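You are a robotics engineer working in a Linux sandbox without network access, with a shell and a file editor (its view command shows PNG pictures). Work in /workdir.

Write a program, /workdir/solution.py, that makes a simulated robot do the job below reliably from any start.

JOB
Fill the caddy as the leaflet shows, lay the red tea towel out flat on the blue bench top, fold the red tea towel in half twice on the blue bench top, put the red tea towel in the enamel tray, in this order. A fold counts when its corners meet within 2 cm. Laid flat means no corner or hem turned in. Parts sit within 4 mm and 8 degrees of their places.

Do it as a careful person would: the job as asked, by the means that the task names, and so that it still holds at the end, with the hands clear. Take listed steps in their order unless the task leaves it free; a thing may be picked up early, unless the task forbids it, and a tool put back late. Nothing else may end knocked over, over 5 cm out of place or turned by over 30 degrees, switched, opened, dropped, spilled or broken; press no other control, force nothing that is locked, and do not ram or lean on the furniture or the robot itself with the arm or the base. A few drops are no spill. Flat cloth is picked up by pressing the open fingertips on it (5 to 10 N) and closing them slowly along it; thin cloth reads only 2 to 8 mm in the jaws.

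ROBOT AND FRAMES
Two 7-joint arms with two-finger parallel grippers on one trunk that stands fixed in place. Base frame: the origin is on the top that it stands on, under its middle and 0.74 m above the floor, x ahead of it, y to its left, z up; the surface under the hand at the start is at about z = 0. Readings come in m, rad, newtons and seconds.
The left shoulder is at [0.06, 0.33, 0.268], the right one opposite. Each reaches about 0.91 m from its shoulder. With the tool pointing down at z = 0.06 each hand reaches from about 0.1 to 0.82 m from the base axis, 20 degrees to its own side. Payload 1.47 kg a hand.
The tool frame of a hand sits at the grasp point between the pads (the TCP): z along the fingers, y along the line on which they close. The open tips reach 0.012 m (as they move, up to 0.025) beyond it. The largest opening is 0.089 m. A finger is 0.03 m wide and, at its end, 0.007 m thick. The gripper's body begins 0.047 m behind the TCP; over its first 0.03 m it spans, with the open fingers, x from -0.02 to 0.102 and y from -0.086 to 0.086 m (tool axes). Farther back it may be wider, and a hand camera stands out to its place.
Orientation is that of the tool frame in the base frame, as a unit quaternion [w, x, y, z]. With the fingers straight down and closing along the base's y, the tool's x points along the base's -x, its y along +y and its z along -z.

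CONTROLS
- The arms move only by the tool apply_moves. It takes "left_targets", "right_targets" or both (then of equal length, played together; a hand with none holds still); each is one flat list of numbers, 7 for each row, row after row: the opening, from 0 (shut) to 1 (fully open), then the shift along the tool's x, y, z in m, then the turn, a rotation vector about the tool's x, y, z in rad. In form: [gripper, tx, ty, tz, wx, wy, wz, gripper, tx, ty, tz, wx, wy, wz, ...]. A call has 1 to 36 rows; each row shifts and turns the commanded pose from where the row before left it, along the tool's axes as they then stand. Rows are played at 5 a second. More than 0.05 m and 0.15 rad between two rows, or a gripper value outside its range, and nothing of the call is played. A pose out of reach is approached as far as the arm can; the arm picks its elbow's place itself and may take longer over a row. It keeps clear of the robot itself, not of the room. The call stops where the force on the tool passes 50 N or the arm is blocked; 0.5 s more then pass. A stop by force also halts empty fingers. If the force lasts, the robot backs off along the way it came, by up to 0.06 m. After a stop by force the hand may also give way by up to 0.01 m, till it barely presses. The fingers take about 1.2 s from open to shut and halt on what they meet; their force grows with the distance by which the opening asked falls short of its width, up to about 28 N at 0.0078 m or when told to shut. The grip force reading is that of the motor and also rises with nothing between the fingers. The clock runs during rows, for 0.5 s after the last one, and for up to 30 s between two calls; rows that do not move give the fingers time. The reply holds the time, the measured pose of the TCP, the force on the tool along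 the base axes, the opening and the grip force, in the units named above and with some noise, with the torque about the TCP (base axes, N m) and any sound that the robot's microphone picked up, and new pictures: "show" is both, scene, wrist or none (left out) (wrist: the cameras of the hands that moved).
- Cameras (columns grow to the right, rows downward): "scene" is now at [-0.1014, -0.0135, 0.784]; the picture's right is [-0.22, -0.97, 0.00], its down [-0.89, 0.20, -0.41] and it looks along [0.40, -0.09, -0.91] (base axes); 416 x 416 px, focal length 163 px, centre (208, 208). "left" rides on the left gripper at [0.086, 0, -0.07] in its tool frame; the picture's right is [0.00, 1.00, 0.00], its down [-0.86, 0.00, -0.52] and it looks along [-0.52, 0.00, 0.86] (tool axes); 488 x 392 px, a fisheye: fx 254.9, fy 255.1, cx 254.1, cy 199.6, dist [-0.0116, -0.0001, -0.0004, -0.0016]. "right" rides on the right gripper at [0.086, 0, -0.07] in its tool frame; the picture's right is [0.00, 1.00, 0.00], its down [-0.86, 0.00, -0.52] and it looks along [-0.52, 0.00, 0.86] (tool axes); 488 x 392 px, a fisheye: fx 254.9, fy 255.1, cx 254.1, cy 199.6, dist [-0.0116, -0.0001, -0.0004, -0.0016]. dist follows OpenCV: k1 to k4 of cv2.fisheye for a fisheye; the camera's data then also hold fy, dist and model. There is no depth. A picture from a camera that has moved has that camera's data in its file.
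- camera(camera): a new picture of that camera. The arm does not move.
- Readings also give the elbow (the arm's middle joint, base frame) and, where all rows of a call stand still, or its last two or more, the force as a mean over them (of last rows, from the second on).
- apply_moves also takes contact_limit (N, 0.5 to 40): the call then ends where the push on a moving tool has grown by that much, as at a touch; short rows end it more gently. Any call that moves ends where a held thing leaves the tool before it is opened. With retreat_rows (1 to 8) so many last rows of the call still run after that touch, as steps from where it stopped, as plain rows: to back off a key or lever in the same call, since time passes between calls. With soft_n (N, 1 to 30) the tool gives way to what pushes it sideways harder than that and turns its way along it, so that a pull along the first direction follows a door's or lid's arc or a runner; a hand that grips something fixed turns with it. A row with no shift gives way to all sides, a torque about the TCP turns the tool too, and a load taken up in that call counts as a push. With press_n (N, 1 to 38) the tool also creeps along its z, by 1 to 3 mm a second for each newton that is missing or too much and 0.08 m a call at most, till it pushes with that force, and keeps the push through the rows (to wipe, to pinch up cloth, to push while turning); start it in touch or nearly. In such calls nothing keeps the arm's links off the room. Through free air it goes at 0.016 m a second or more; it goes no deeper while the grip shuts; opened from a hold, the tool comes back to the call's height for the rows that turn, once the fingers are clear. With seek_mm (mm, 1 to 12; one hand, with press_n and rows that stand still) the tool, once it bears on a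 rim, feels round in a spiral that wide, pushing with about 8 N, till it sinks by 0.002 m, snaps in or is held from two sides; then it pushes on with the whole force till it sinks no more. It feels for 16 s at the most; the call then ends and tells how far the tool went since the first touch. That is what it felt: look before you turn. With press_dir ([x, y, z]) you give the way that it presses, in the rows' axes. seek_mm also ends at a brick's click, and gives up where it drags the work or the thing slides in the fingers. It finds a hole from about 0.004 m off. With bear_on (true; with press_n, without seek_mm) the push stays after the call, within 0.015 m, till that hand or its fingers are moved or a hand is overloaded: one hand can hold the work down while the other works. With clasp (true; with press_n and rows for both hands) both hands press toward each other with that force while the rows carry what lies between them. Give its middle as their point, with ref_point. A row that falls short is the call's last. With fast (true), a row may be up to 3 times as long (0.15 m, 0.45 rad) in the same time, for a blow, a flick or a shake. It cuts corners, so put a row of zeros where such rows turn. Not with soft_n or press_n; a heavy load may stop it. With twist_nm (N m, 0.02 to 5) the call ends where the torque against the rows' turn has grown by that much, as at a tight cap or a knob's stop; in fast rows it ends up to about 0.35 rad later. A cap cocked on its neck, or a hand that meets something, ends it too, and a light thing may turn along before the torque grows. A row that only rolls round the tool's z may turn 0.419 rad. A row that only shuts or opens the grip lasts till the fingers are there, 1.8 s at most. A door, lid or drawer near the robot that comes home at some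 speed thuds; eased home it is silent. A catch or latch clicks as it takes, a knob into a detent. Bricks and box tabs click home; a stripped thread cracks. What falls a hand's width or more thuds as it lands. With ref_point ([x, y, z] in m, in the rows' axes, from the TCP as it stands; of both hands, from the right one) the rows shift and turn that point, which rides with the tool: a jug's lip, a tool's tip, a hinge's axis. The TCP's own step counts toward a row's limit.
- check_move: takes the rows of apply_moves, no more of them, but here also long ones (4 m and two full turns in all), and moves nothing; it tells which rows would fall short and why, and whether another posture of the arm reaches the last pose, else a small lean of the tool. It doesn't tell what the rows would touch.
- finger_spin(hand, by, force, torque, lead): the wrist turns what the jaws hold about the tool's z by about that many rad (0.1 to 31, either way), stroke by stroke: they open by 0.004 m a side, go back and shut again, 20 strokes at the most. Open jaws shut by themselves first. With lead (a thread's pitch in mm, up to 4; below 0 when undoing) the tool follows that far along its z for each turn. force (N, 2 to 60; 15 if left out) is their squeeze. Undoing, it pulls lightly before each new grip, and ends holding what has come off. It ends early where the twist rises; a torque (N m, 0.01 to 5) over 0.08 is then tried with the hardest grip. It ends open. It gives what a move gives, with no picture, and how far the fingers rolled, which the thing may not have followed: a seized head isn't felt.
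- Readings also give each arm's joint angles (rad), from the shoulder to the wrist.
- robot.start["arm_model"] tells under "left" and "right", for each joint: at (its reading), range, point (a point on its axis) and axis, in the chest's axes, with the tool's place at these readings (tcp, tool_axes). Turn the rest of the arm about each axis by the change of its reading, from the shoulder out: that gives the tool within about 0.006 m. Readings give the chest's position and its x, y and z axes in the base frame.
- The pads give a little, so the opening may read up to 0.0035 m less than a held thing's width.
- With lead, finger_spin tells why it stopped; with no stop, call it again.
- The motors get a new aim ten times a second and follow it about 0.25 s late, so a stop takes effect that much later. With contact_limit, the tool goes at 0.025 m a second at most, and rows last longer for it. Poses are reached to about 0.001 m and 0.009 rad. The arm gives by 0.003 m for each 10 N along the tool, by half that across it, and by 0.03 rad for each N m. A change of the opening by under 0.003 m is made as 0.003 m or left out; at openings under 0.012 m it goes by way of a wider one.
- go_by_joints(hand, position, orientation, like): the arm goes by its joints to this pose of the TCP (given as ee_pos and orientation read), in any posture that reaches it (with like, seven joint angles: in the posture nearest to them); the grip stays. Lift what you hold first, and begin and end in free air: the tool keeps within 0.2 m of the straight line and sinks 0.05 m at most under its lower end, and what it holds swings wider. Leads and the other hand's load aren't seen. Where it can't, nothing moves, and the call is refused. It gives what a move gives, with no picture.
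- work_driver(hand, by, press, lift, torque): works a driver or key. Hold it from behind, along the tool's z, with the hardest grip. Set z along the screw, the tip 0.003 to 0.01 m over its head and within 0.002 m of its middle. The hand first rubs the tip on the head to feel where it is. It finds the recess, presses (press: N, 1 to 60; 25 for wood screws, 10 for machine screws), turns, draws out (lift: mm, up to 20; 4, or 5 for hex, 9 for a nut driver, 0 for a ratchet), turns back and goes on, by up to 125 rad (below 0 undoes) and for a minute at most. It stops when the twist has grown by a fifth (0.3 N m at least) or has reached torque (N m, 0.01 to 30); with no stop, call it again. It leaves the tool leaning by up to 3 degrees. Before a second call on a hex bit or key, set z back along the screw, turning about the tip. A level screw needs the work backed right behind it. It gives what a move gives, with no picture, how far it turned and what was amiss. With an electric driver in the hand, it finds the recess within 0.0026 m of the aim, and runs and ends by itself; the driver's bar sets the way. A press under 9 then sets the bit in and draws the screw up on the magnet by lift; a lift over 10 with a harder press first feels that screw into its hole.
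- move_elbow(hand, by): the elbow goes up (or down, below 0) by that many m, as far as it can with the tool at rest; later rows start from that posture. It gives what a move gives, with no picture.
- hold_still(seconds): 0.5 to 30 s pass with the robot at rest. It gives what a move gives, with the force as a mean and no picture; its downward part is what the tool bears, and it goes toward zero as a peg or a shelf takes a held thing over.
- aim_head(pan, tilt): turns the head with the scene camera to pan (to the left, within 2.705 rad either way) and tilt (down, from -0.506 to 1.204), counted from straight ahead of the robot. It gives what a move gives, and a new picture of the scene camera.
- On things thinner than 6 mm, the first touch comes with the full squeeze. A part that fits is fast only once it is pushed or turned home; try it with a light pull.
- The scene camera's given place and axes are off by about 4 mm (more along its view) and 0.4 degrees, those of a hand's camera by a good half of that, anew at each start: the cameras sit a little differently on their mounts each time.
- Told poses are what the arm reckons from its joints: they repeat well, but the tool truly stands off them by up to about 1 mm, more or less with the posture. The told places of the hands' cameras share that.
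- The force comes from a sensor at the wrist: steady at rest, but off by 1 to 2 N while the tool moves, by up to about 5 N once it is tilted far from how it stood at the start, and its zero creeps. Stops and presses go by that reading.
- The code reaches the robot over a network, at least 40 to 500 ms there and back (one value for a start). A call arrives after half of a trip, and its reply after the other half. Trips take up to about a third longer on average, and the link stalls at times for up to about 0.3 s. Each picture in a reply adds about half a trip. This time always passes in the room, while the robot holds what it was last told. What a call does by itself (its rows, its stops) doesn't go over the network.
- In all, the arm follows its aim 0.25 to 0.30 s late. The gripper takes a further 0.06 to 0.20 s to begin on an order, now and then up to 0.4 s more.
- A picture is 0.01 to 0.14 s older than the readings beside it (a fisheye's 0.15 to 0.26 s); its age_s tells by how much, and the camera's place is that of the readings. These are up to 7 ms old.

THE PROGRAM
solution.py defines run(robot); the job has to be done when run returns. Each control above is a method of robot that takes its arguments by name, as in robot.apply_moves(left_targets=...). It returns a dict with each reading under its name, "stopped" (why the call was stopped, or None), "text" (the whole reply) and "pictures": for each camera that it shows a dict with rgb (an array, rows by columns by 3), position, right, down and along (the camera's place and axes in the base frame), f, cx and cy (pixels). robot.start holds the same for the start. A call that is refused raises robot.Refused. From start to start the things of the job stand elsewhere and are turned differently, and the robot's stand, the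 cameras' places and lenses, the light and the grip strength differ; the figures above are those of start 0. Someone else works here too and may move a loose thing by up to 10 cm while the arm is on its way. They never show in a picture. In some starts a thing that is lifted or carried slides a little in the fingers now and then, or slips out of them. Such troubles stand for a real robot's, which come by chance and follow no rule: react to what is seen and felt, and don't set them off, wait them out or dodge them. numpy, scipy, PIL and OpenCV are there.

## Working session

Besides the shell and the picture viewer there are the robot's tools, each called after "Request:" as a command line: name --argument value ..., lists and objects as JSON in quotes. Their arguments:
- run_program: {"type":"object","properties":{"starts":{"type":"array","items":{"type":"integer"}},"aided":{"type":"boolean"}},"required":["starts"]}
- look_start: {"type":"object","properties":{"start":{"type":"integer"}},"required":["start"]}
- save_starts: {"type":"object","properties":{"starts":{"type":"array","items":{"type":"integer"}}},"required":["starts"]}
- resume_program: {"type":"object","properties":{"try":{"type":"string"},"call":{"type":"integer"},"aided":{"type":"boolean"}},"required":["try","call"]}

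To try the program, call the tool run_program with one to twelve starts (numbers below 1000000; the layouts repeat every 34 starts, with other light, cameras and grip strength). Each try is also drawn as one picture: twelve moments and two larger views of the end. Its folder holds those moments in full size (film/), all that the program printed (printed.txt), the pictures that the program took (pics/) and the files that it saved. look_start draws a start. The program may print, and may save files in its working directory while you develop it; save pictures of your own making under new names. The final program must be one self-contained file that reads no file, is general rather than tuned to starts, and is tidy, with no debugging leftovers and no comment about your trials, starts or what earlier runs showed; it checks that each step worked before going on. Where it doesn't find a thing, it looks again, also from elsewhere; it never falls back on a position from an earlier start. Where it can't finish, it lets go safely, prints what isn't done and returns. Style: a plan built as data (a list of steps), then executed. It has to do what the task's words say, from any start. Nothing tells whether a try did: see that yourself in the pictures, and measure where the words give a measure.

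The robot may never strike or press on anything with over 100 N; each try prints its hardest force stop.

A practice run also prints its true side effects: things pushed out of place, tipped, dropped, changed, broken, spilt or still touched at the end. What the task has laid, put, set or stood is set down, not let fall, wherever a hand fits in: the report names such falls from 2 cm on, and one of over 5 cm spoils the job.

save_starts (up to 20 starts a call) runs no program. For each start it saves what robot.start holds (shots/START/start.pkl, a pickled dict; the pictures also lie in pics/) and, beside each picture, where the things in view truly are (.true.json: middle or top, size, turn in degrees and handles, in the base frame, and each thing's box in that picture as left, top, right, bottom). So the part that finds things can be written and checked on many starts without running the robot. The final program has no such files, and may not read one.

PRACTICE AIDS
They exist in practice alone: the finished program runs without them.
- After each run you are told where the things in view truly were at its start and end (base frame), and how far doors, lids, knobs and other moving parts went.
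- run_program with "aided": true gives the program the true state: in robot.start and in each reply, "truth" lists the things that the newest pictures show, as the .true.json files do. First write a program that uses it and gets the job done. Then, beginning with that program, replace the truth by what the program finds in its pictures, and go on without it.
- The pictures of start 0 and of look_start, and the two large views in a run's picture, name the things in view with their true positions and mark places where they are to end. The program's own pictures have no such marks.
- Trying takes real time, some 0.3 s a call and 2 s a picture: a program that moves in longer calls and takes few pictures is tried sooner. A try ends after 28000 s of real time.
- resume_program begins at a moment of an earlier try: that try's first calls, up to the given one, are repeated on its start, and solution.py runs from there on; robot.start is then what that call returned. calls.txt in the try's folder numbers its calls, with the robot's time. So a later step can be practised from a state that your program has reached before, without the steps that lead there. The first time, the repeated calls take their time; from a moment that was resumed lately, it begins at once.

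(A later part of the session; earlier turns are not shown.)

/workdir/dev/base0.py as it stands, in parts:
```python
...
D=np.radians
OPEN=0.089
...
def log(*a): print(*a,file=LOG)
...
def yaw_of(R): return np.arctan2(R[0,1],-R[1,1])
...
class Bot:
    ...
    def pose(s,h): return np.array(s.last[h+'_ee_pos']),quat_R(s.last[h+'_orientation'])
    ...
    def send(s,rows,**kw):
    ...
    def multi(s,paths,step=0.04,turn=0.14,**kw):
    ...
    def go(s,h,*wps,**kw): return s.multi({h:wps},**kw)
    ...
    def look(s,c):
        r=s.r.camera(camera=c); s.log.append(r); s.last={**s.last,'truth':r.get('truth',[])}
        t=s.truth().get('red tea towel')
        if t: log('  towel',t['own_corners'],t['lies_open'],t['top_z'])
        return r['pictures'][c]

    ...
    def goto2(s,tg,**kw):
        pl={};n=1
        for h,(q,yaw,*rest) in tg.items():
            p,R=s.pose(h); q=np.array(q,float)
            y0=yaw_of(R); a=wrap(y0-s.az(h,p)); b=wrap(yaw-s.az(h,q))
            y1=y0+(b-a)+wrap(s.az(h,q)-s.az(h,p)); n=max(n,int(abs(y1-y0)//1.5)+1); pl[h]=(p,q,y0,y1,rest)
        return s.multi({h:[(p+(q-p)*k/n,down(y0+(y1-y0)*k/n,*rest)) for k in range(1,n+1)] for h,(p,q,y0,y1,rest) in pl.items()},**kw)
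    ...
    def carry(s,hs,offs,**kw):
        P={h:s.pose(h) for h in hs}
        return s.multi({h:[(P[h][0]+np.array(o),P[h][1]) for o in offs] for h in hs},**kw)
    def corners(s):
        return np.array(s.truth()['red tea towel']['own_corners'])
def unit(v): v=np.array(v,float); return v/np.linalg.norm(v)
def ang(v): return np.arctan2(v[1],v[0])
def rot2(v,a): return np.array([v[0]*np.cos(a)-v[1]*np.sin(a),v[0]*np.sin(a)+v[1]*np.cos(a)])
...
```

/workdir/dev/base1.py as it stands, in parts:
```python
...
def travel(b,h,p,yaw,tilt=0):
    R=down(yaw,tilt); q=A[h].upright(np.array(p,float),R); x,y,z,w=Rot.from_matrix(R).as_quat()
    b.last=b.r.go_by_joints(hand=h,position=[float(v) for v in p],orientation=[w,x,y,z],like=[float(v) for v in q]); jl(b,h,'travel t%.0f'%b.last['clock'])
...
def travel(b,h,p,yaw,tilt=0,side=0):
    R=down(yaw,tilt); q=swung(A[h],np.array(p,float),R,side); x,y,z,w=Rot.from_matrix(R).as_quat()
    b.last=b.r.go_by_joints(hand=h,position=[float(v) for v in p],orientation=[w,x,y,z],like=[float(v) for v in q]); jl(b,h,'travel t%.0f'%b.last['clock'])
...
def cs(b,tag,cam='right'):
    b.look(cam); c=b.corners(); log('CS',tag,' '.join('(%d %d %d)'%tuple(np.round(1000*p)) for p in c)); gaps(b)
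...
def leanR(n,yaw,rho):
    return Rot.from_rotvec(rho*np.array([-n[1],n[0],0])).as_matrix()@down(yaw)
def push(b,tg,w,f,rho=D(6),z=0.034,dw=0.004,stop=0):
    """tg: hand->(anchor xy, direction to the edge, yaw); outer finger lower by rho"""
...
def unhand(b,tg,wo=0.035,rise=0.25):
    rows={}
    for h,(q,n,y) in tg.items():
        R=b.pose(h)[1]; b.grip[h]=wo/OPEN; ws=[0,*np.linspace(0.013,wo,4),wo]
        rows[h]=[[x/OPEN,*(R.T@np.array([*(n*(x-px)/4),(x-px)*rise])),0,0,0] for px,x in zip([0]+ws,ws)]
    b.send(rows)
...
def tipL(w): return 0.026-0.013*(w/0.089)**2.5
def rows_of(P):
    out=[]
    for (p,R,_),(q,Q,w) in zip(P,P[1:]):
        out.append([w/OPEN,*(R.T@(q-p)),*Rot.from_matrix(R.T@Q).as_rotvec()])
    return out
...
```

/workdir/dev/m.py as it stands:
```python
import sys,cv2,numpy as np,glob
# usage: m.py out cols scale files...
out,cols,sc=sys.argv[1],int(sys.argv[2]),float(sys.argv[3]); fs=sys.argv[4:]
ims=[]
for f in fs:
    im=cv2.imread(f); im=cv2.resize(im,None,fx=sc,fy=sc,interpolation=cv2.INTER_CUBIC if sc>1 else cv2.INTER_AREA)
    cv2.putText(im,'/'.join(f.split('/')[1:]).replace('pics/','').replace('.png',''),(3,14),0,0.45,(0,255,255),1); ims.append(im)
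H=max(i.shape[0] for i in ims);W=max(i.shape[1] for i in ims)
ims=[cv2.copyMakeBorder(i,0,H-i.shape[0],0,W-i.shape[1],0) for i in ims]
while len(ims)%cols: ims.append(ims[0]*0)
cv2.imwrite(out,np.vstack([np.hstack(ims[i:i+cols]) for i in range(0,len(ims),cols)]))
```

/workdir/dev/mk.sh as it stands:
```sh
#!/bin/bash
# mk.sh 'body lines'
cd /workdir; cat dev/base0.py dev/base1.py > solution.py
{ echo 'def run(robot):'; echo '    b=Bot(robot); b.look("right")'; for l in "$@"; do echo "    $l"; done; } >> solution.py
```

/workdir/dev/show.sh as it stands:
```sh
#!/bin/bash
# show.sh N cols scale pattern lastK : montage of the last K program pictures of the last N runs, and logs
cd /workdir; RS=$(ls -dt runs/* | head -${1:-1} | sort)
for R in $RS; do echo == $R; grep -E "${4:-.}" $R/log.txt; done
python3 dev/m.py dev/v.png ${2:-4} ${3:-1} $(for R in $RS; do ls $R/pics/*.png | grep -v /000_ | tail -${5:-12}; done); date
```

View /workdir/dev/v.png

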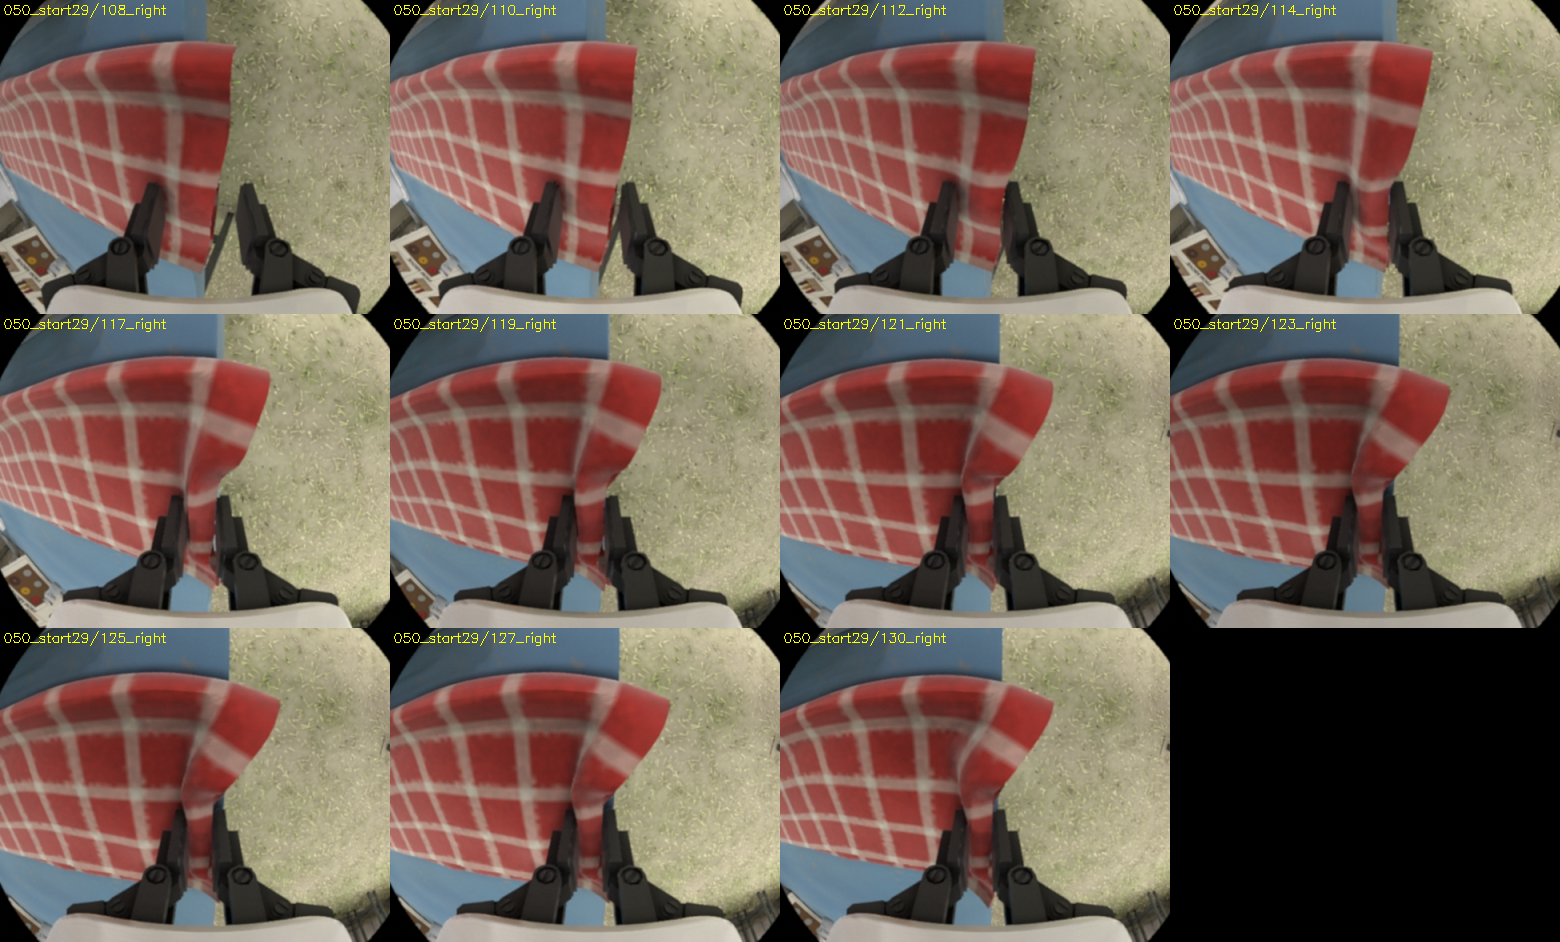

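```bash
cd /workdir; cat >> dev/base1.py <<'EOF'
def outer(e,s,z,n,yaw,rho,w):
    R=leanR(n,yaw,rho); m=R[:,1]*np.sign(R[:2,1]@n)
    return np.array([*(e+s*n),z])-m*max(w,0.004)/2-R[:,2]*tipL(w),R,w
def page(b,tg,seq,rho=D(30),w=0.075,pics=False):
    """tg: hand->(edge point,n,yaw); seq: outer tip (s,z)"""
    for h in tg: b.grip[h]=w/OPEN
    b.multi({h:[outer(e,s,z,n,y,rho,w)[:2] for s,z in((0.015,0.03),(0.015,seq[0][1]),seq[0])] for h,(e,n,y) in tg.items()},step=0.02)
    if pics: b.look(list(tg)[0])
    for s,z in seq[1:]:
        b.multi({h:[outer(e,s,z,n,y,rho,w)[:2]] for h,(e,n,y) in tg.items()},step=0.005)
        if pics: b.look(list(tg)[0])
    ws=[*np.linspace(w,0.014,8),0,0]
    b.send({h:rows_of([outer(e,*seq[-1],n,y,rho,x) for x in ws]) for h,(e,n,y) in tg.items()})
    for h in tg: b.grip[h]=0
def fold2(b,seq=((-0.011,-0.03),(-0.011,-0.012),(-0.016,-0.002),(-0.022,0.008)),side=0.06,pics=False,yaw=D(90),ex=0.004,rho=D(30)):
    h='right'; c=b.corners()[:,:2]; far=(c[2]+c[3])/2; near=(c[0]+c[1])/2; n=unit(far-near); e=rot2(n,np.pi/2)
    g=far+side*e+ex*n; y=ang(n)+yaw
    travel(b,'left',[0.3,0.15,0.15],D(-30)); travel(b,h,[*g,0.12],y)
    page(b,{h:(g,n,y)},seq,rho=rho,pics=pics)
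    b.carry([h],[[0.005,0,0.015]]); log('STAT',b.last[h+'_gripper_width'],b.last[h+'_finger_force']); cs(b,'up')
    return n,e,y
EOF
dev/mk.sh 'fold2(b,pics=True)'
```

```text
(no output)
```

Request:
resume_program --try "runs/049_start29" --call 77 --aided true

```text
start 29: the program ran to its end; ended at 129 s after 14 calls; force stops 0; side effects: red towel is still touched; picture: runs/051_start29/film.png
truly, at the start (base frame, m): sauce caddy middle [0.47, -0.767, 0.017], turned 97.0 degrees; tomato sauce bottle middle [0.312, -0.599, 0.065], turned 175.0 degrees; mustard bottle middle [0.34, -0.731, 0.065], turned 67.0 degrees; relish bottle middle [0.268, -0.766, 0.065], turned -162.0 degrees; salt pot middle [0.19, -0.567, 0.035], turned 131.0 degrees; pepper pot middle [0.412, -0.597, 0.035], turned -53.0 degrees; herb pot middle [0.237, -0.688, 0.035], turned -180.0 degrees; red tea towel middle [0.381, -0.293, 0.003], its own corners [[0.452, -0.25, 0.002], [0.188, -0.098, 0.004], [0.37, -0.319, 0.002], [0.569, -0.489, 0.004]], 72% lying open; blue bench top top [0.24, -0.3, 0.0], turned 90.0 degrees; towel tray top [0.395, 0.045, 0.004], turned 90.0 degrees; enamel tray middle [0.395, 0.045, 0.015], turned 90.0 degrees; leaflet middle [0.049, -0.667, 0.133], turned 92.0 degrees
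truly, at the end (base frame, m): sauce caddy middle [0.47, -0.767, 0.017], turned 97.0 degrees; tomato sauce bottle middle [0.312, -0.599, 0.065], turned 175.0 degrees; mustard bottle middle [0.34, -0.731, 0.065], turned 67.0 degrees; relish bottle middle [0.268, -0.766, 0.065], turned -162.0 degrees; salt pot middle [0.19, -0.567, 0.035], turned 131.0 degrees; herb pot middle [0.237, -0.688, 0.035], turned -180.0 degrees; red tea towel middle [0.399, -0.179, 0.005], its own corners [[0.167, -0.259, 0.001], [0.166, -0.239, 0.001], [0.611, -0.256, 0.035], [0.605, -0.247, 0.044]], 50% lying open; blue bench top top [0.24, -0.3, 0.0], turned 90.0 degrees; towel tray top [0.395, 0.045, 0.004], turned 90.0 degrees; enamel tray middle [0.395, 0.045, 0.015], turned 90.0 degrees
```

```bash
cd /workdir; dev/show.sh 1 3 1 'STAT|CS|GAPS|>>|REL|travel| at ' 5
```

```text
== runs/051_start29
J travel t116 left [0.3  0.15 0.15] j [ 36 -28   1 157   0  51   7] elb [-0.01  0.38  0.55] side -0.00
J travel t119 right [ 0.62 -0.19  0.12] j [ 12  26   1 100  -1  54 -75] elb [ 0.23 -0.29  0.51] side -0.00
  right at [0.5812, -0.193, 0.0034] F [-0.1, -0.1, 0.8] w 0.0751 0.1 t 121.3 elb [ 0.33 -0.28  0.39]
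  right at [0.5808, -0.1922, 0.0221] F [-0.2, -0.3, 0.6] w 0.0751 0.0 t 122.7 elb [ 0.32 -0.28  0.4 ]
  right at [0.5771, -0.1918, 0.0317] F [-0.2, -0.1, 0.6] w 0.0751 0.0 t 124.0 elb [ 0.32 -0.28  0.41]
  right at [0.5697, -0.1921, 0.0419] F [-0.2, -0.1, 0.7] w 0.0751 0.0 t 125.3 elb [ 0.31 -0.28  0.42]
  right at [0.6058, -0.1921, 0.0318] F [-0.3, -0.3, 1.9] w 0.003 27.6 t 127.8 elb [ 0.33 -0.28  0.38]
  right at [0.6103, -0.1922, 0.0457] F [-0.1, -0.1, 1.2] w 0.003 27.9 t 128.7 elb [ 0.33 -0.28  0.38]
STAT 0.003 27.9
CS up (167 -259 1) (166 -239 1) (611 -256 34) (606 -247 44)
GAPS 01 20 32 14 03 441 12 447 02 445 13 442
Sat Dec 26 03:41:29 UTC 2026
```

View /workdir/dev/v.png

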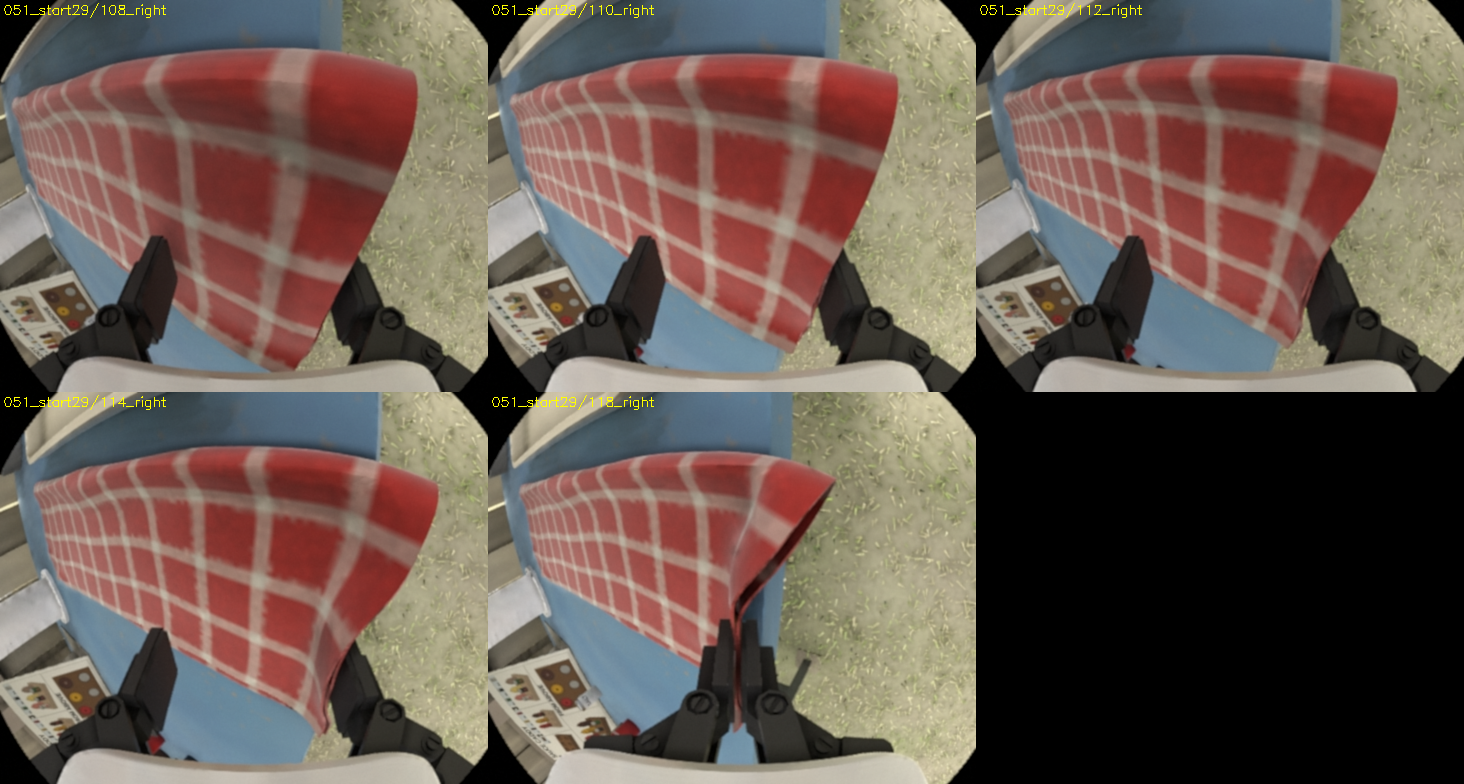

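```bash
cd /workdir; tail -3 runs/051_start29/calls.txt; cat >> dev/base1.py <<'EOF'
def tippose(t,n,y,rho):
    R=leanR(n,y,rho); return np.array(t)-0.026*R[:,2],R
def fold2b(b,side=0.06,hold=0.022,rho1=-20,zend=0.016,xp=0.69):
    h='right'; p,R=b.pose(h); y=yaw_of(R); n=rot2(np.array([1.,0]),y-D(90)); e=rot2(n,np.pi/2); t=p+0.026*R[:,2]
    s=xp-t[0]
    b.go(h,tippose([*(t[:2]+n*s*0.4),0.04],n,y,D(15)),tippose([*(t[:2]+n*s),0.075],n,y,0),step=0.015,turn=0.08)
    cs(b,'pulled'); c=b.corners()[:,:2]; near=(c[0]+c[1])/2; q=near+side*e+hold*n
    P=[tippose([*(q+n*s),z],n,y,D(r)) for s,z,r in((0.29,0.13,0),(0.2,0.15,0),(0.125,0.11,rho1/2),(0.055,0.052,rho1),(0.012,zend,rho1),(0,zend,rho1))]
    b.go(h,*P,step=0.02,turn=0.1); cs(b,'landed')
    unhand(b,{h:(q,-n,y)},wo=0.05,rise=0); cs(b,'open'); b.carry([h],[[-0.01,0,0.05]]); b.goto2({h:([*(q+0.1*n),0.15],y)}); cs(b,'end')
EOF
dev/mk.sh 'fold2b(b)'
```

```text
89 127.8 s apply_moves
90 128.7 s apply_moves
91 128.8 s camera
```

Request:
resume_program --try "runs/051_start29" --call 91 --aided true

```text
start 29: the program ran to its end; ended at 143 s after 10 calls; force stops 0; side effects: none; picture: runs/052_start29/film.png
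truly, at the start (base frame, m): sauce caddy middle [0.47, -0.767, 0.017], turned 97.0 degrees; tomato sauce bottle middle [0.312, -0.599, 0.065], turned 175.0 degrees; mustard bottle middle [0.34, -0.731, 0.065], turned 67.0 degrees; relish bottle middle [0.268, -0.766, 0.065], turned -162.0 degrees; salt pot middle [0.19, -0.567, 0.035], turned 131.0 degrees; pepper pot middle [0.412, -0.597, 0.035], turned -53.0 degrees; herb pot middle [0.237, -0.688, 0.035], turned -180.0 degrees; red tea towel middle [0.381, -0.293, 0.003], its own corners [[0.452, -0.25, 0.002], [0.188, -0.098, 0.004], [0.37, -0.319, 0.002], [0.569, -0.489, 0.004]], 72% lying open; blue bench top top [0.24, -0.3, 0.0], turned 90.0 degrees; towel tray top [0.395, 0.045, 0.004], turned 90.0 degrees; enamel tray middle [0.395, 0.045, 0.015], turned 90.0 degrees; leaflet middle [0.049, -0.667, 0.133], turned 92.0 degrees
truly, at the end (base frame, m): sauce caddy middle [0.47, -0.767, 0.017], turned 97.0 degrees; tomato sauce bottle middle [0.312, -0.599, 0.065], turned 175.0 degrees; mustard bottle middle [0.34, -0.731, 0.065], turned 67.0 degrees; relish bottle middle [0.268, -0.766, 0.065], turned -162.0 degrees; salt pot middle [0.19, -0.567, 0.035], turned 131.0 degrees; pepper pot middle [0.412, -0.597, 0.035], turned -53.0 degrees; herb pot middle [0.237, -0.688, 0.035], turned -180.0 degrees; red tea towel middle [0.39, -0.187, 0.005], its own corners [[0.28, -0.27, 0.001], [0.279, -0.25, 0.001], [0.285, -0.266, 0.006], [0.281, -0.259, 0.004]], 26% lying open; blue bench top top [0.24, -0.3, 0.0], turned 90.0 degrees; towel tray top [0.395, 0.045, 0.004], turned 90.0 degrees; enamel tray middle [0.395, 0.045, 0.015], turned 90.0 degrees
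```

```bash
cd /workdir; dev/show.sh 1 2 1 'STAT|CS|GAPS|>>|REL|travel| at ' 4
```

```text
== runs/052_start29
  right at [0.6902, -0.1936, 0.1014] F [-0.2, 0.3, -0.2] w 0.003 27.5 t 131.3 elb [ 0.29 -0.28  0.45]
CS pulled (285 -270 1) (283 -251 1) (694 -258 93) (683 -247 97)
GAPS 01 19 32 16 03 410 12 421 02 419 13 411
  right at [0.2979, -0.2005, 0.0398] F [0.2, 0.3, -0.6] w 0.003 28.1 t 137.7 elb [ 0.04 -0.37  0.56]
CS landed (279 -270 1) (278 -250 1) (298 -265 32) (292 -257 30)
GAPS 01 20 32 10 03 34 12 40 02 37 13 33
  right at [0.2853, -0.1996, 0.0402] F [0.0, 0.2, -0.7] w 0.0503 0.1 t 139.6 elb [ 0.03 -0.38  0.56]
CS open (280 -270 1) (279 -250 1) (285 -266 8) (281 -258 5)
GAPS 01 20 32 9 03 13 12 18 02 9 13 9
  right at [0.2749, -0.1998, 0.0895] F [-0.2, 0.2, -0.5] w 0.0503 0.0 t 140.7 elb [-0.03 -0.49  0.5 ]
  right at [0.4062, -0.2018, 0.1508] F [-0.1, 0.2, -0.1] w 0.0503 0.0 t 142.9 elb [ 0.08 -0.42  0.55]
CS end (280 -270 1) (279 -250 1) (285 -266 6) (281 -259 4)
GAPS 01 20 32 8 03 11 12 18 02 8 13 10
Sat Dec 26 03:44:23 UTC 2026
```

View /workdir/dev/v.png

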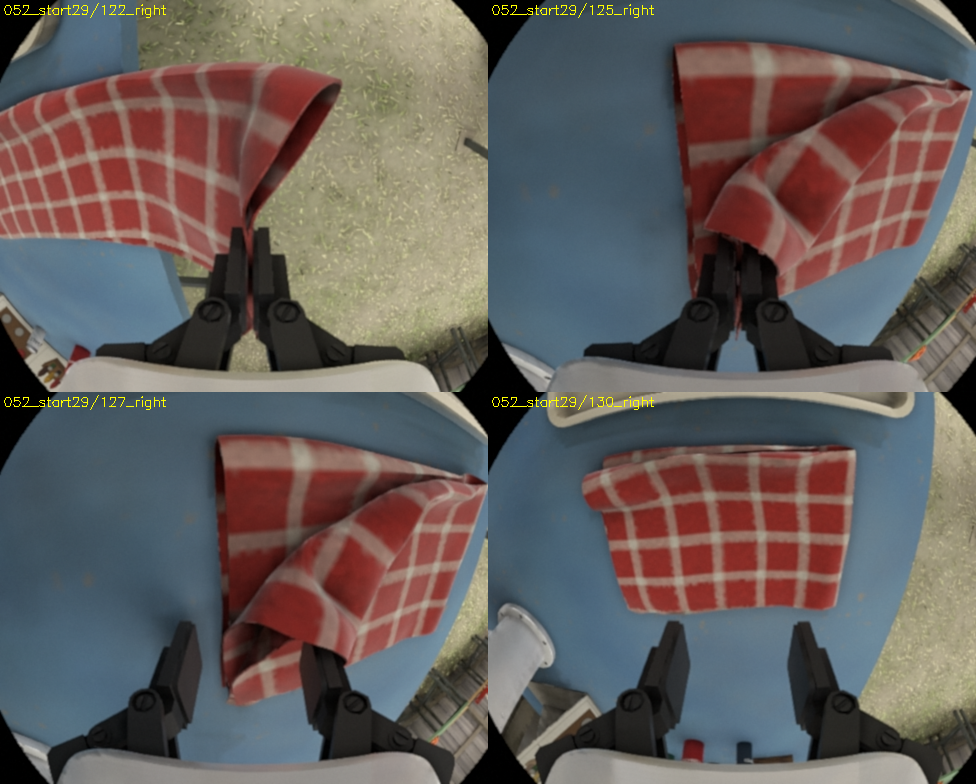

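```bash
cd /workdir; cat >> dev/base1.py <<'EOF'
def fold2b(b,side=0.06,hold=0.022,rho1=-20,zend=0.016,xp=0.69,arcp=((0.29,0.13,0),(0.2,0.15,0),(0.125,0.11,.5),(0.055,0.052,1))):
    h='right'; p,R=b.pose(h); y=yaw_of(R); n=rot2(np.array([1.,0]),y-D(90)); e=rot2(n,np.pi/2); t=p+0.026*R[:,2]
    s=xp-t[0]
    b.go(h,tippose([*(t[:2]+n*s*0.4),0.04],n,y,D(15)),tippose([*(t[:2]+n*s),0.075],n,y,0),step=0.015,turn=0.08)
    cs(b,'pulled'); c=b.corners()[:,:2]; near=(c[0]+c[1])/2; q=near+side*e+hold*n
    P=[tippose([*(q+n*s),z],n,y,D(r*rho1)) for s,z,r in(*arcp,(0.012,zend,1),(0,zend,1))]
    b.go(h,*P[:2],step=0.02,turn=0.1); b.look(h); b.go(h,*P[2:3],step=0.02,turn=0.1); b.look(h)
    b.go(h,*P[3:],step=0.02,turn=0.1); cs(b,'landed')
    unhand(b,{h:(q,-n,y)},wo=0.05,rise=0); b.carry([h],[[-0.01,0,0.05]]); b.goto2({h:([*(q+0.1*n),0.15],y)}); cs(b,'end')
EOF
dev/mk.sh 'fold2(b,side=0.085); fold2b(b,side=0.085,hold=0.019)'
```

```text
(no output)
```

Request:
resume_program --try "runs/049_start29" --call 77 --aided true

```text
start 29: the program ran to its end; ended at 143 s after 22 calls; force stops 0; side effects: none; picture: runs/053_start29/film.png
truly, at the start (base frame, m): sauce caddy middle [0.47, -0.767, 0.017], turned 97.0 degrees; tomato sauce bottle middle [0.312, -0.599, 0.065], turned 175.0 degrees; mustard bottle middle [0.34, -0.731, 0.065], turned 67.0 degrees; relish bottle middle [0.268, -0.766, 0.065], turned -162.0 degrees; salt pot middle [0.19, -0.567, 0.035], turned 131.0 degrees; pepper pot middle [0.412, -0.597, 0.035], turned -53.0 degrees; herb pot middle [0.237, -0.688, 0.035], turned -180.0 degrees; red tea towel middle [0.381, -0.293, 0.003], its own corners [[0.452, -0.25, 0.002], [0.188, -0.098, 0.004], [0.37, -0.319, 0.002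], [0.569, -0.489, 0.004]], 72% lying open; blue bench top top [0.24, -0.3, 0.0], turned 90.0 degrees; towel tray top [0.395, 0.045, 0.004], turned 90.0 degrees; enamel tray middle [0.395, 0.045, 0.015], turned 90.0 degrees; leaflet middle [0.049, -0.667, 0.133], turned 92.0 degrees
truly, at the end (base frame, m): sauce caddy middle [0.47, -0.767, 0.017], turned 97.0 degrees; tomato sauce bottle middle [0.312, -0.599, 0.065], turned 175.0 degrees; mustard bottle middle [0.34, -0.731, 0.065], turned 67.0 degrees; salt pot middle [0.19, -0.567, 0.035], turned 131.0 degrees; pepper pot middle [0.412, -0.597, 0.035], turned -53.0 degrees; red tea towel middle [0.384, -0.175, 0.006], its own corners [[0.273, -0.258, 0.001], [0.271, -0.238, 0.001], [0.298, -0.235, 0.004], [0.312, -0.195, 0.003]], 26% lying open; blue bench top top [0.24, -0.3, 0.0], turned 90.0 degrees; towel tray top [0.395, 0.045, 0.004], turned 90.0 degrees; enamel tray middle [0.395, 0.045, 0.015], turned 90.0 degrees
```

```bash
cd /workdir; dev/show.sh 1 3 0.9 'STAT|CS|GAPS|>>|REL' 6
```

```text
== runs/053_start29
STAT 0.003 28.4
CS up (167 -258 1) (165 -238 1) (617 -257 23) (612 -249 34)
GAPS 01 20 32 14 03 446 12 453 02 451 13 448
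CS pulled (280 -258 1) (279 -238 1) (689 -260 86) (679 -250 91)
GAPS 01 20 32 15 03 409 12 419 02 418 13 410
CS landed (272 -258 1) (271 -238 1) (297 -234 4) (312 -195 3)
GAPS 01 20 32 42 03 75 12 26 02 35 13 59
CS end (273 -258 1) (271 -238 1) (298 -235 4) (312 -195 3)
GAPS 01 20 32 42 03 74 12 27 02 34 13 59
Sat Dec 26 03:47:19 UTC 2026
```

View /workdir/dev/v.png

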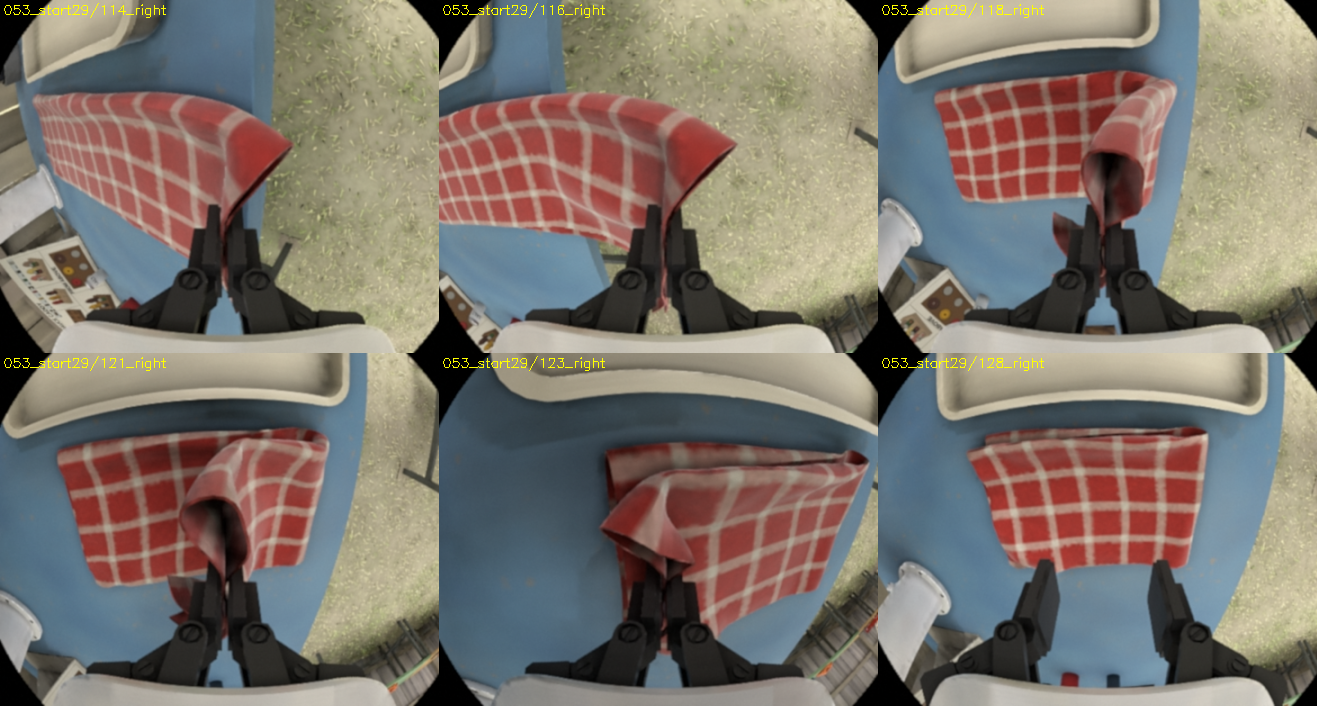

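```bash
cd /workdir; cat >> dev/base1.py <<'EOF'
def fold2b(b,side=0.06,hold=0.022,rho1=-20,zend=0.016,xp=0.69,off=0.03,arcp=((0.29,0.13,0,0),(0.2,0.15,0,.7),(0.125,0.11,.5,1),(0.055,0.052,1,1),(0.02,0.025,1,0.4))):
    h='right'; p,R=b.pose(h); y=yaw_of(R); n=rot2(np.array([1.,0]),y-D(90)); e=rot2(n,np.pi/2); t=p+0.026*R[:,2]
    s=xp-t[0]
    b.go(h,tippose([*(t[:2]+n*s*0.4),0.04],n,y,D(15)),tippose([*(t[:2]+n*s),0.075],n,y,0),step=0.015,turn=0.08)
    cs(b,'pulled'); c=b.corners()[:,:2]; near=(c[0]+c[1])/2; q=near+side*e+hold*n
    P=[tippose([*(q+n*s+e*o*off),z],n,y,D(r*rho1)) for s,z,r,o in(*arcp,(0.005,zend,1,0),(0,zend,1,0))]
    b.go(h,*P[:2],step=0.02,turn=0.1); b.look(h); b.go(h,*P[2:3],step=0.02,turn=0.1); b.look(h); b.go(h,*P[3:4],step=0.02,turn=0.1); b.look(h)
    b.go(h,*P[4:],step=0.02,turn=0.1); cs(b,'landed')
    unhand(b,{h:(q,-n,y)},wo=0.05,rise=0); b.carry([h],[[-0.01,0,0.05]]); b.goto2({h:([*(q+0.1*n),0.15],y)}); cs(b,'end')
EOF
dev/mk.sh 'fold2(b,side=0.052); fold2b(b,side=0.052,hold=0.02,off=0.035)'
```

```text
(no output)
```

Request:
resume_program --try "runs/049_start29" --call 77 --aided true

```text
start 29: the program ran to its end; ended at 145 s after 24 calls; force stops 0; side effects: none; picture: runs/054_start29/film.png
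truly, at the start (base frame, m): sauce caddy middle [0.47, -0.767, 0.017], turned 97.0 degrees; tomato sauce bottle middle [0.312, -0.599, 0.065], turned 175.0 degrees; mustard bottle middle [0.34, -0.731, 0.065], turned 67.0 degrees; relish bottle middle [0.268, -0.766, 0.065], turned -162.0 degrees; salt pot middle [0.19, -0.567, 0.035], turned 131.0 degrees; pepper pot middle [0.412, -0.597, 0.035], turned -53.0 degrees; herb pot middle [0.237, -0.688, 0.035], turned -180.0 degrees; red tea towel middle [0.381, -0.293, 0.003], its own corners [[0.452, -0.25, 0.002], [0.188, -0.098, 0.004], [0.37, -0.319, 0.002], [0.569, -0.489, 0.004]], 72% lying open; blue bench top top [0.24, -0.3, 0.0], turned 90.0 degrees; towel tray top [0.395, 0.045, 0.004], turned 90.0 degrees; enamel tray middle [0.395, 0.045, 0.015], turned 90.0 degrees; leaflet middle [0.049, -0.667, 0.133], turned 92.0 degrees
truly, at the end (base frame, m): sauce caddy middle [0.47, -0.767, 0.017], turned 97.0 degrees; tomato sauce bottle middle [0.312, -0.599, 0.065], turned 175.0 degrees; mustard bottle middle [0.34, -0.731, 0.065], turned 67.0 degrees; salt pot middle [0.19, -0.567, 0.035], turned 131.0 degrees; pepper pot middle [0.412, -0.597, 0.035], turned -53.0 degrees; herb pot middle [0.237, -0.688, 0.035], turned -180.0 degrees; red tea towel middle [0.388, -0.188, 0.005], its own corners [[0.282, -0.272, 0.001], [0.281, -0.252, 0.001], [0.28, -0.267, 0.005], [0.277, -0.26, 0.002]], 27% lying open; blue bench top top [0.24, -0.3, 0.0], turned 90.0 degrees; towel tray top [0.395, 0.045, 0.004], turned 90.0 degrees; enamel tray middle [0.395, 0.045, 0.015], turned 90.0 degrees
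```

```bash
cd /workdir; dev/show.sh 1 3 0.9 'STAT|CS|GAPS|>>|REL' 6
```

```text
== runs/054_start29
STAT 0.003 28.2
CS up (168 -259 1) (166 -240 1) (609 -256 38) (598 -245 48)
GAPS 01 19 32 18 03 433 12 445 02 443 13 435
CS pulled (283 -272 1) (282 -252 1) (691 -256 98) (679 -246 100)
GAPS 01 20 32 16 03 409 12 420 02 420 13 409
CS landed (282 -272 1) (281 -252 1) (292 -265 34) (287 -257 31)
GAPS 01 20 32 10 03 34 12 37 02 35 13 31
CS end (282 -272 1) (281 -252 1) (280 -267 5) (277 -260 2)
GAPS 01 20 32 8 03 13 12 16 02 7 13 9
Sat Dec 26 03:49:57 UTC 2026
```

View /workdir/dev/v.png

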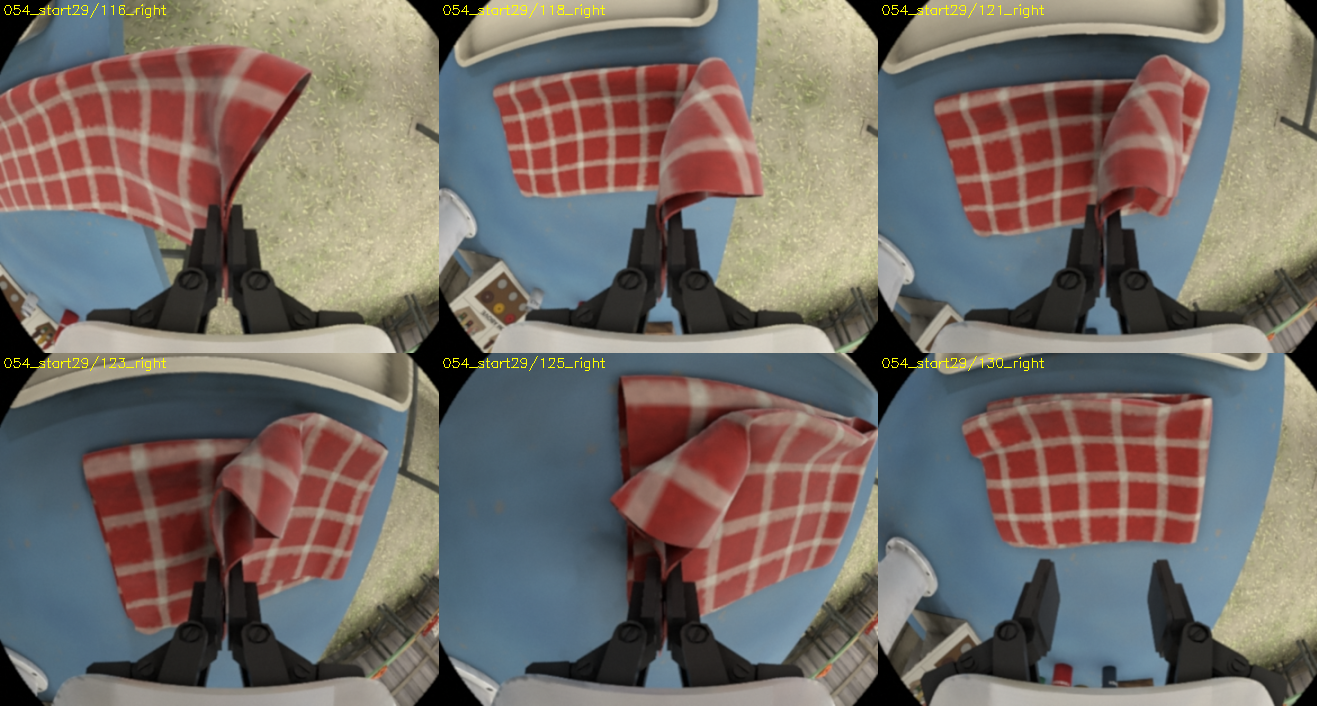

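```bash
cd /workdir; tail -1 runs/054_start29/calls.txt; cat >> dev/base1.py <<'EOF'
def transfer(b,T=0.04,w=0.062,zl=0.07,along=0.10,f=8,h='left',W=0.158,ty=0.045,tx=0.395,rho=3):
    b.goto2({'right':([0.4,-0.42,0.2],D(30))})
    c=b.corners()[:,:2]; k=c[0]; n=np.array([0,1.]); u=np.array([1.,0]); y=0.0
    a=k+along*u+(W-T)*n
    travel(b,h,[*a,0.12],y); b.look(h)
    push(b,{h:(a,n,y)},w,f,D(rho),z=0.036); log('STAT',b.last[h+'_gripper_width'],b.last[h+'_finger_force']); cs(b,'grip',h)
    x1=tx-0.112+along; yr=ty-0.1125; y1=ty+W/2-T
    P=[tippose(t,n,y,D(r)) for t,r in(([a[0],a[1]+0.01,0.035],0),([x1,yr-0.02,zl],-10),([x1,yr+0.04,zl],-20),([x1,y1-0.035,0.04],-20),([x1,y1-0.005,0.016],-20),([x1,y1,0.012],-20))]
    b.go(h,*P[:2],step=0.015,turn=0.1); cs(b,'rim',h); b.go(h,*P[2:4],step=0.015,turn=0.1); cs(b,'over',h); b.go(h,*P[4:],step=0.015,turn=0.1); cs(b,'landed',h)
    unhand(b,{h:(a,n,y)},wo=0.045,rise=0); b.carry([h],[[0,0.005,0.05]]); b.goto2({h:([tx,ty,0.16],y)}); cs(b,'end',h)
EOF
dev/mk.sh 'transfer(b)'
```

```text
101 145.2 s camera
```

Request:
resume_program --try "runs/054_start29" --call 101 --aided true

```text
start 29: the program ran to its end; ended at 169 s after 18 calls; force stops 0; side effects: none; picture: runs/055_start29/film.png
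truly, at the start (base frame, m): sauce caddy middle [0.47, -0.767, 0.017], turned 97.0 degrees; tomato sauce bottle middle [0.312, -0.599, 0.065], turned 175.0 degrees; mustard bottle middle [0.34, -0.731, 0.065], turned 67.0 degrees; relish bottle middle [0.268, -0.766, 0.065], turned -162.0 degrees; salt pot middle [0.19, -0.567, 0.035], turned 131.0 degrees; pepper pot middle [0.412, -0.597, 0.035], turned -53.0 degrees; herb pot middle [0.237, -0.688, 0.035], turned -180.0 degrees; red tea towel middle [0.381, -0.293, 0.003], its own corners [[0.452, -0.25, 0.002], [0.188, -0.098, 0.004], [0.37, -0.319, 0.002], [0.569, -0.489, 0.004]], 72% lying open; blue bench top top [0.24, -0.3, 0.0], turned 90.0 degrees; towel tray top [0.395, 0.045, 0.004], turned 90.0 degrees; enamel tray middle [0.395, 0.045, 0.015], turned 90.0 degrees; leaflet middle [0.049, -0.667, 0.133], turned 92.0 degrees
truly, at the end (base frame, m): sauce caddy middle [0.47, -0.767, 0.017], turned 97.0 degrees; tomato sauce bottle middle [0.312, -0.599, 0.065], turned 175.0 degrees; mustard bottle middle [0.34, -0.731, 0.065], turned 67.0 degrees; relish bottle middle [0.268, -0.766, 0.065], turned -162.0 degrees; salt pot middle [0.19, -0.567, 0.035], turned 131.0 degrees; pepper pot middle [0.412, -0.597, 0.035], turned -53.0 degrees; herb pot middle [0.237, -0.688, 0.035], turned -180.0 degrees; red tea towel middle [0.385, 0.035, 0.011], its own corners [[0.265, -0.029, 0.005], [0.271, -0.014, 0.005], [0.265, -0.021, 0.009], [0.261, -0.011, 0.008]], 25% lying open; blue bench top top [0.24, -0.3, 0.0], turned 90.0 degrees; towel tray top [0.395, 0.045, 0.004], turned 90.0 degrees; enamel tray middle [0.395, 0.045, 0.015], turned 90.0 degrees; leaflet middle [0.049, -0.667, 0.133], turned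 92.0 degrees
```

```bash
cd /workdir; dev/show.sh 1 3 0.9 'STAT|CS|GAPS|>>|REL' 6
```

```text
== runs/055_start29
STAT 0.0048 27.7
CS grip (281 -271 1) (280 -252 1) (280 -266 3) (276 -259 2)
GAPS 01 19 32 8 03 13 12 14 02 5 13 8
CS rim (268 -156 1) (270 -135 1) (268 -150 3) (264 -142 2)
GAPS 01 21 32 9 03 15 12 15 02 6 13 9
CS over (268 -37 5) (274 -23 5) (267 -30 8) (263 -19 8)
GAPS 01 15 32 12 03 19 12 10 02 8 13 12
CS landed (269 -24 5) (274 -10 5) (267 -17 9) (264 -6 8)
GAPS 01 15 32 11 03 19 12 11 02 8 13 11
CS end (265 -29 5) (271 -14 5) (265 -21 9) (261 -11 8)
GAPS 01 16 32 11 03 19 12 10 02 9 13 11
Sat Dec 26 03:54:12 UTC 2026
```

View /workdir/dev/v.png

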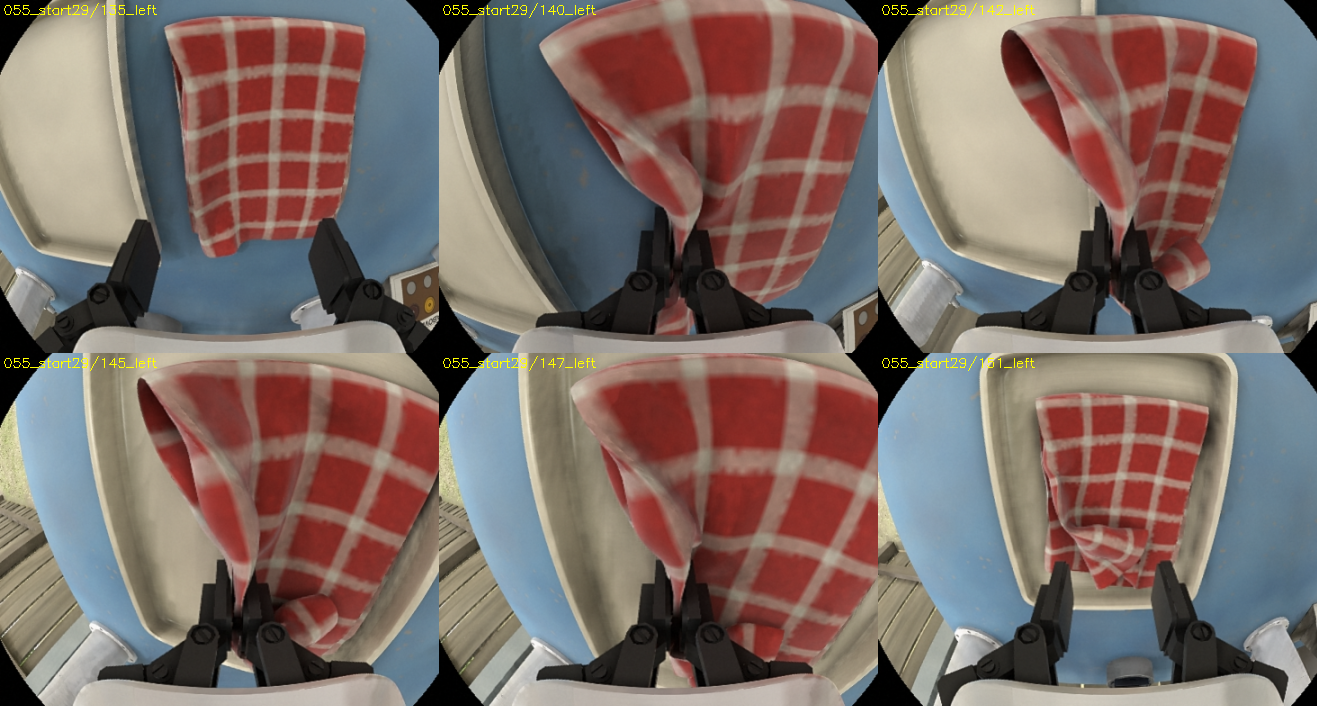

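```bash
cd /workdir; sed -i 's/,zl\],-10),(\[x1,yr+0.04,zl\],-20),(\[x1,y1-0.035,0.04\],-20),(\[x1,y1-0.005,0.016\],-20),(\[x1,y1,0.012\],-20))/,zl],30),([x1,yr+0.04,zl],30),([x1,y1-0.035,0.04],25),([x1,y1-0.005,0.018],20),([x1,y1,0.016],20))/; s/in((\[a\[0\],a\[1\]+0.01,0.035\],0)/in(([a[0],a[1]+0.012,0.03],20)/' dev/base1.py; grep -n "a\[1\]+0.012" dev/base1.py | cut -c1-250
dev/mk.sh 'transfer(b,along=0.08,zl=0.075)'
```

```text
866:    P=[tippose(t,n,y,D(r)) for t,r in(([a[0],a[1]+0.012,0.03],20),([x1,yr-0.02,zl],30),([x1,yr+0.04,zl],30),([x1,y1-0.035,0.04],25),([x1,y1-0.005,0.018],20),([x1,y1,0.016],20))]
```

Request:
resume_program --try "runs/054_start29" --call 101 --aided true

```text
start 29: the program ran to its end; ended at 168 s after 18 calls; force stops 0; side effects: none; picture: runs/056_start29/film.png
truly, at the start (base frame, m): sauce caddy middle [0.47, -0.767, 0.017], turned 97.0 degrees; tomato sauce bottle middle [0.312, -0.599, 0.065], turned 175.0 degrees; mustard bottle middle [0.34, -0.731, 0.065], turned 67.0 degrees; relish bottle middle [0.268, -0.766, 0.065], turned -162.0 degrees; salt pot middle [0.19, -0.567, 0.035], turned 131.0 degrees; pepper pot middle [0.412, -0.597, 0.035], turned -53.0 degrees; herb pot middle [0.237, -0.688, 0.035], turned -180.0 degrees; red tea towel middle [0.381, -0.293, 0.003], its own corners [[0.452, -0.25, 0.002], [0.188, -0.098, 0.004], [0.37, -0.319, 0.002], [0.569, -0.489, 0.004]], 72% lying open; blue bench top top [0.24, -0.3, 0.0], turned 90.0 degrees; towel tray top [0.395, 0.045, 0.004], turned 90.0 degrees; enamel tray middle [0.395, 0.045, 0.015], turned 90.0 degrees; leaflet middle [0.049, -0.667, 0.133], turned 92.0 degrees
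truly, at the end (base frame, m): sauce caddy middle [0.47, -0.767, 0.017], turned 97.0 degrees; tomato sauce bottle middle [0.312, -0.599, 0.065], turned 175.0 degrees; mustard bottle middle [0.34, -0.731, 0.065], turned 67.0 degrees; relish bottle middle [0.268, -0.766, 0.065], turned -162.0 degrees; salt pot middle [0.19, -0.567, 0.035], turned 131.0 degrees; pepper pot middle [0.412, -0.597, 0.035], turned -53.0 degrees; herb pot middle [0.237, -0.688, 0.035], turned -180.0 degrees; red tea towel middle [0.38, 0.041, 0.011], its own corners [[0.261, -0.022, 0.006], [0.269, -0.014, 0.005], [0.261, -0.011, 0.01], [0.257, -0.007, 0.008]], 26% lying open; blue bench top top [0.24, -0.3, 0.0], turned 90.0 degrees; towel tray top [0.395, 0.045, 0.004], turned 90.0 degrees; enamel tray middle [0.395, 0.045, 0.015], turned 90.0 degrees; leaflet middle [0.049, -0.667, 0.133], turned 92.0 degrees
```

```bash
cd /workdir; dev/show.sh 1 3 0.9 'STAT|CS|GAPS|>>|REL' 6
```

```text
== runs/056_start29
STAT 0.0048 24.5
CS grip (282 -273 1) (280 -253 1) (280 -264 3) (276 -260 2)
GAPS 01 20 32 6 03 14 12 11 02 9 13 8
CS rim (253 -137 1) (260 -120 1) (255 -126 3) (253 -122 2)
GAPS 01 18 32 5 03 15 12 8 02 11 13 7
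CS over (259 -41 6) (268 -34 5) (259 -30 9) (256 -25 8)
GAPS 01 11 32 6 03 16 12 11 02 11 13 15
CS landed (260 -21 6) (269 -14 5) (260 -10 9) (257 -6 8)
GAPS 01 11 32 5 03 15 12 11 02 11 13 15
CS end (261 -22 6) (269 -14 5) (261 -11 10) (257 -7 8)
GAPS 01 11 32 6 03 16 12 10 02 12 13 14
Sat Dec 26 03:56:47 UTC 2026
```

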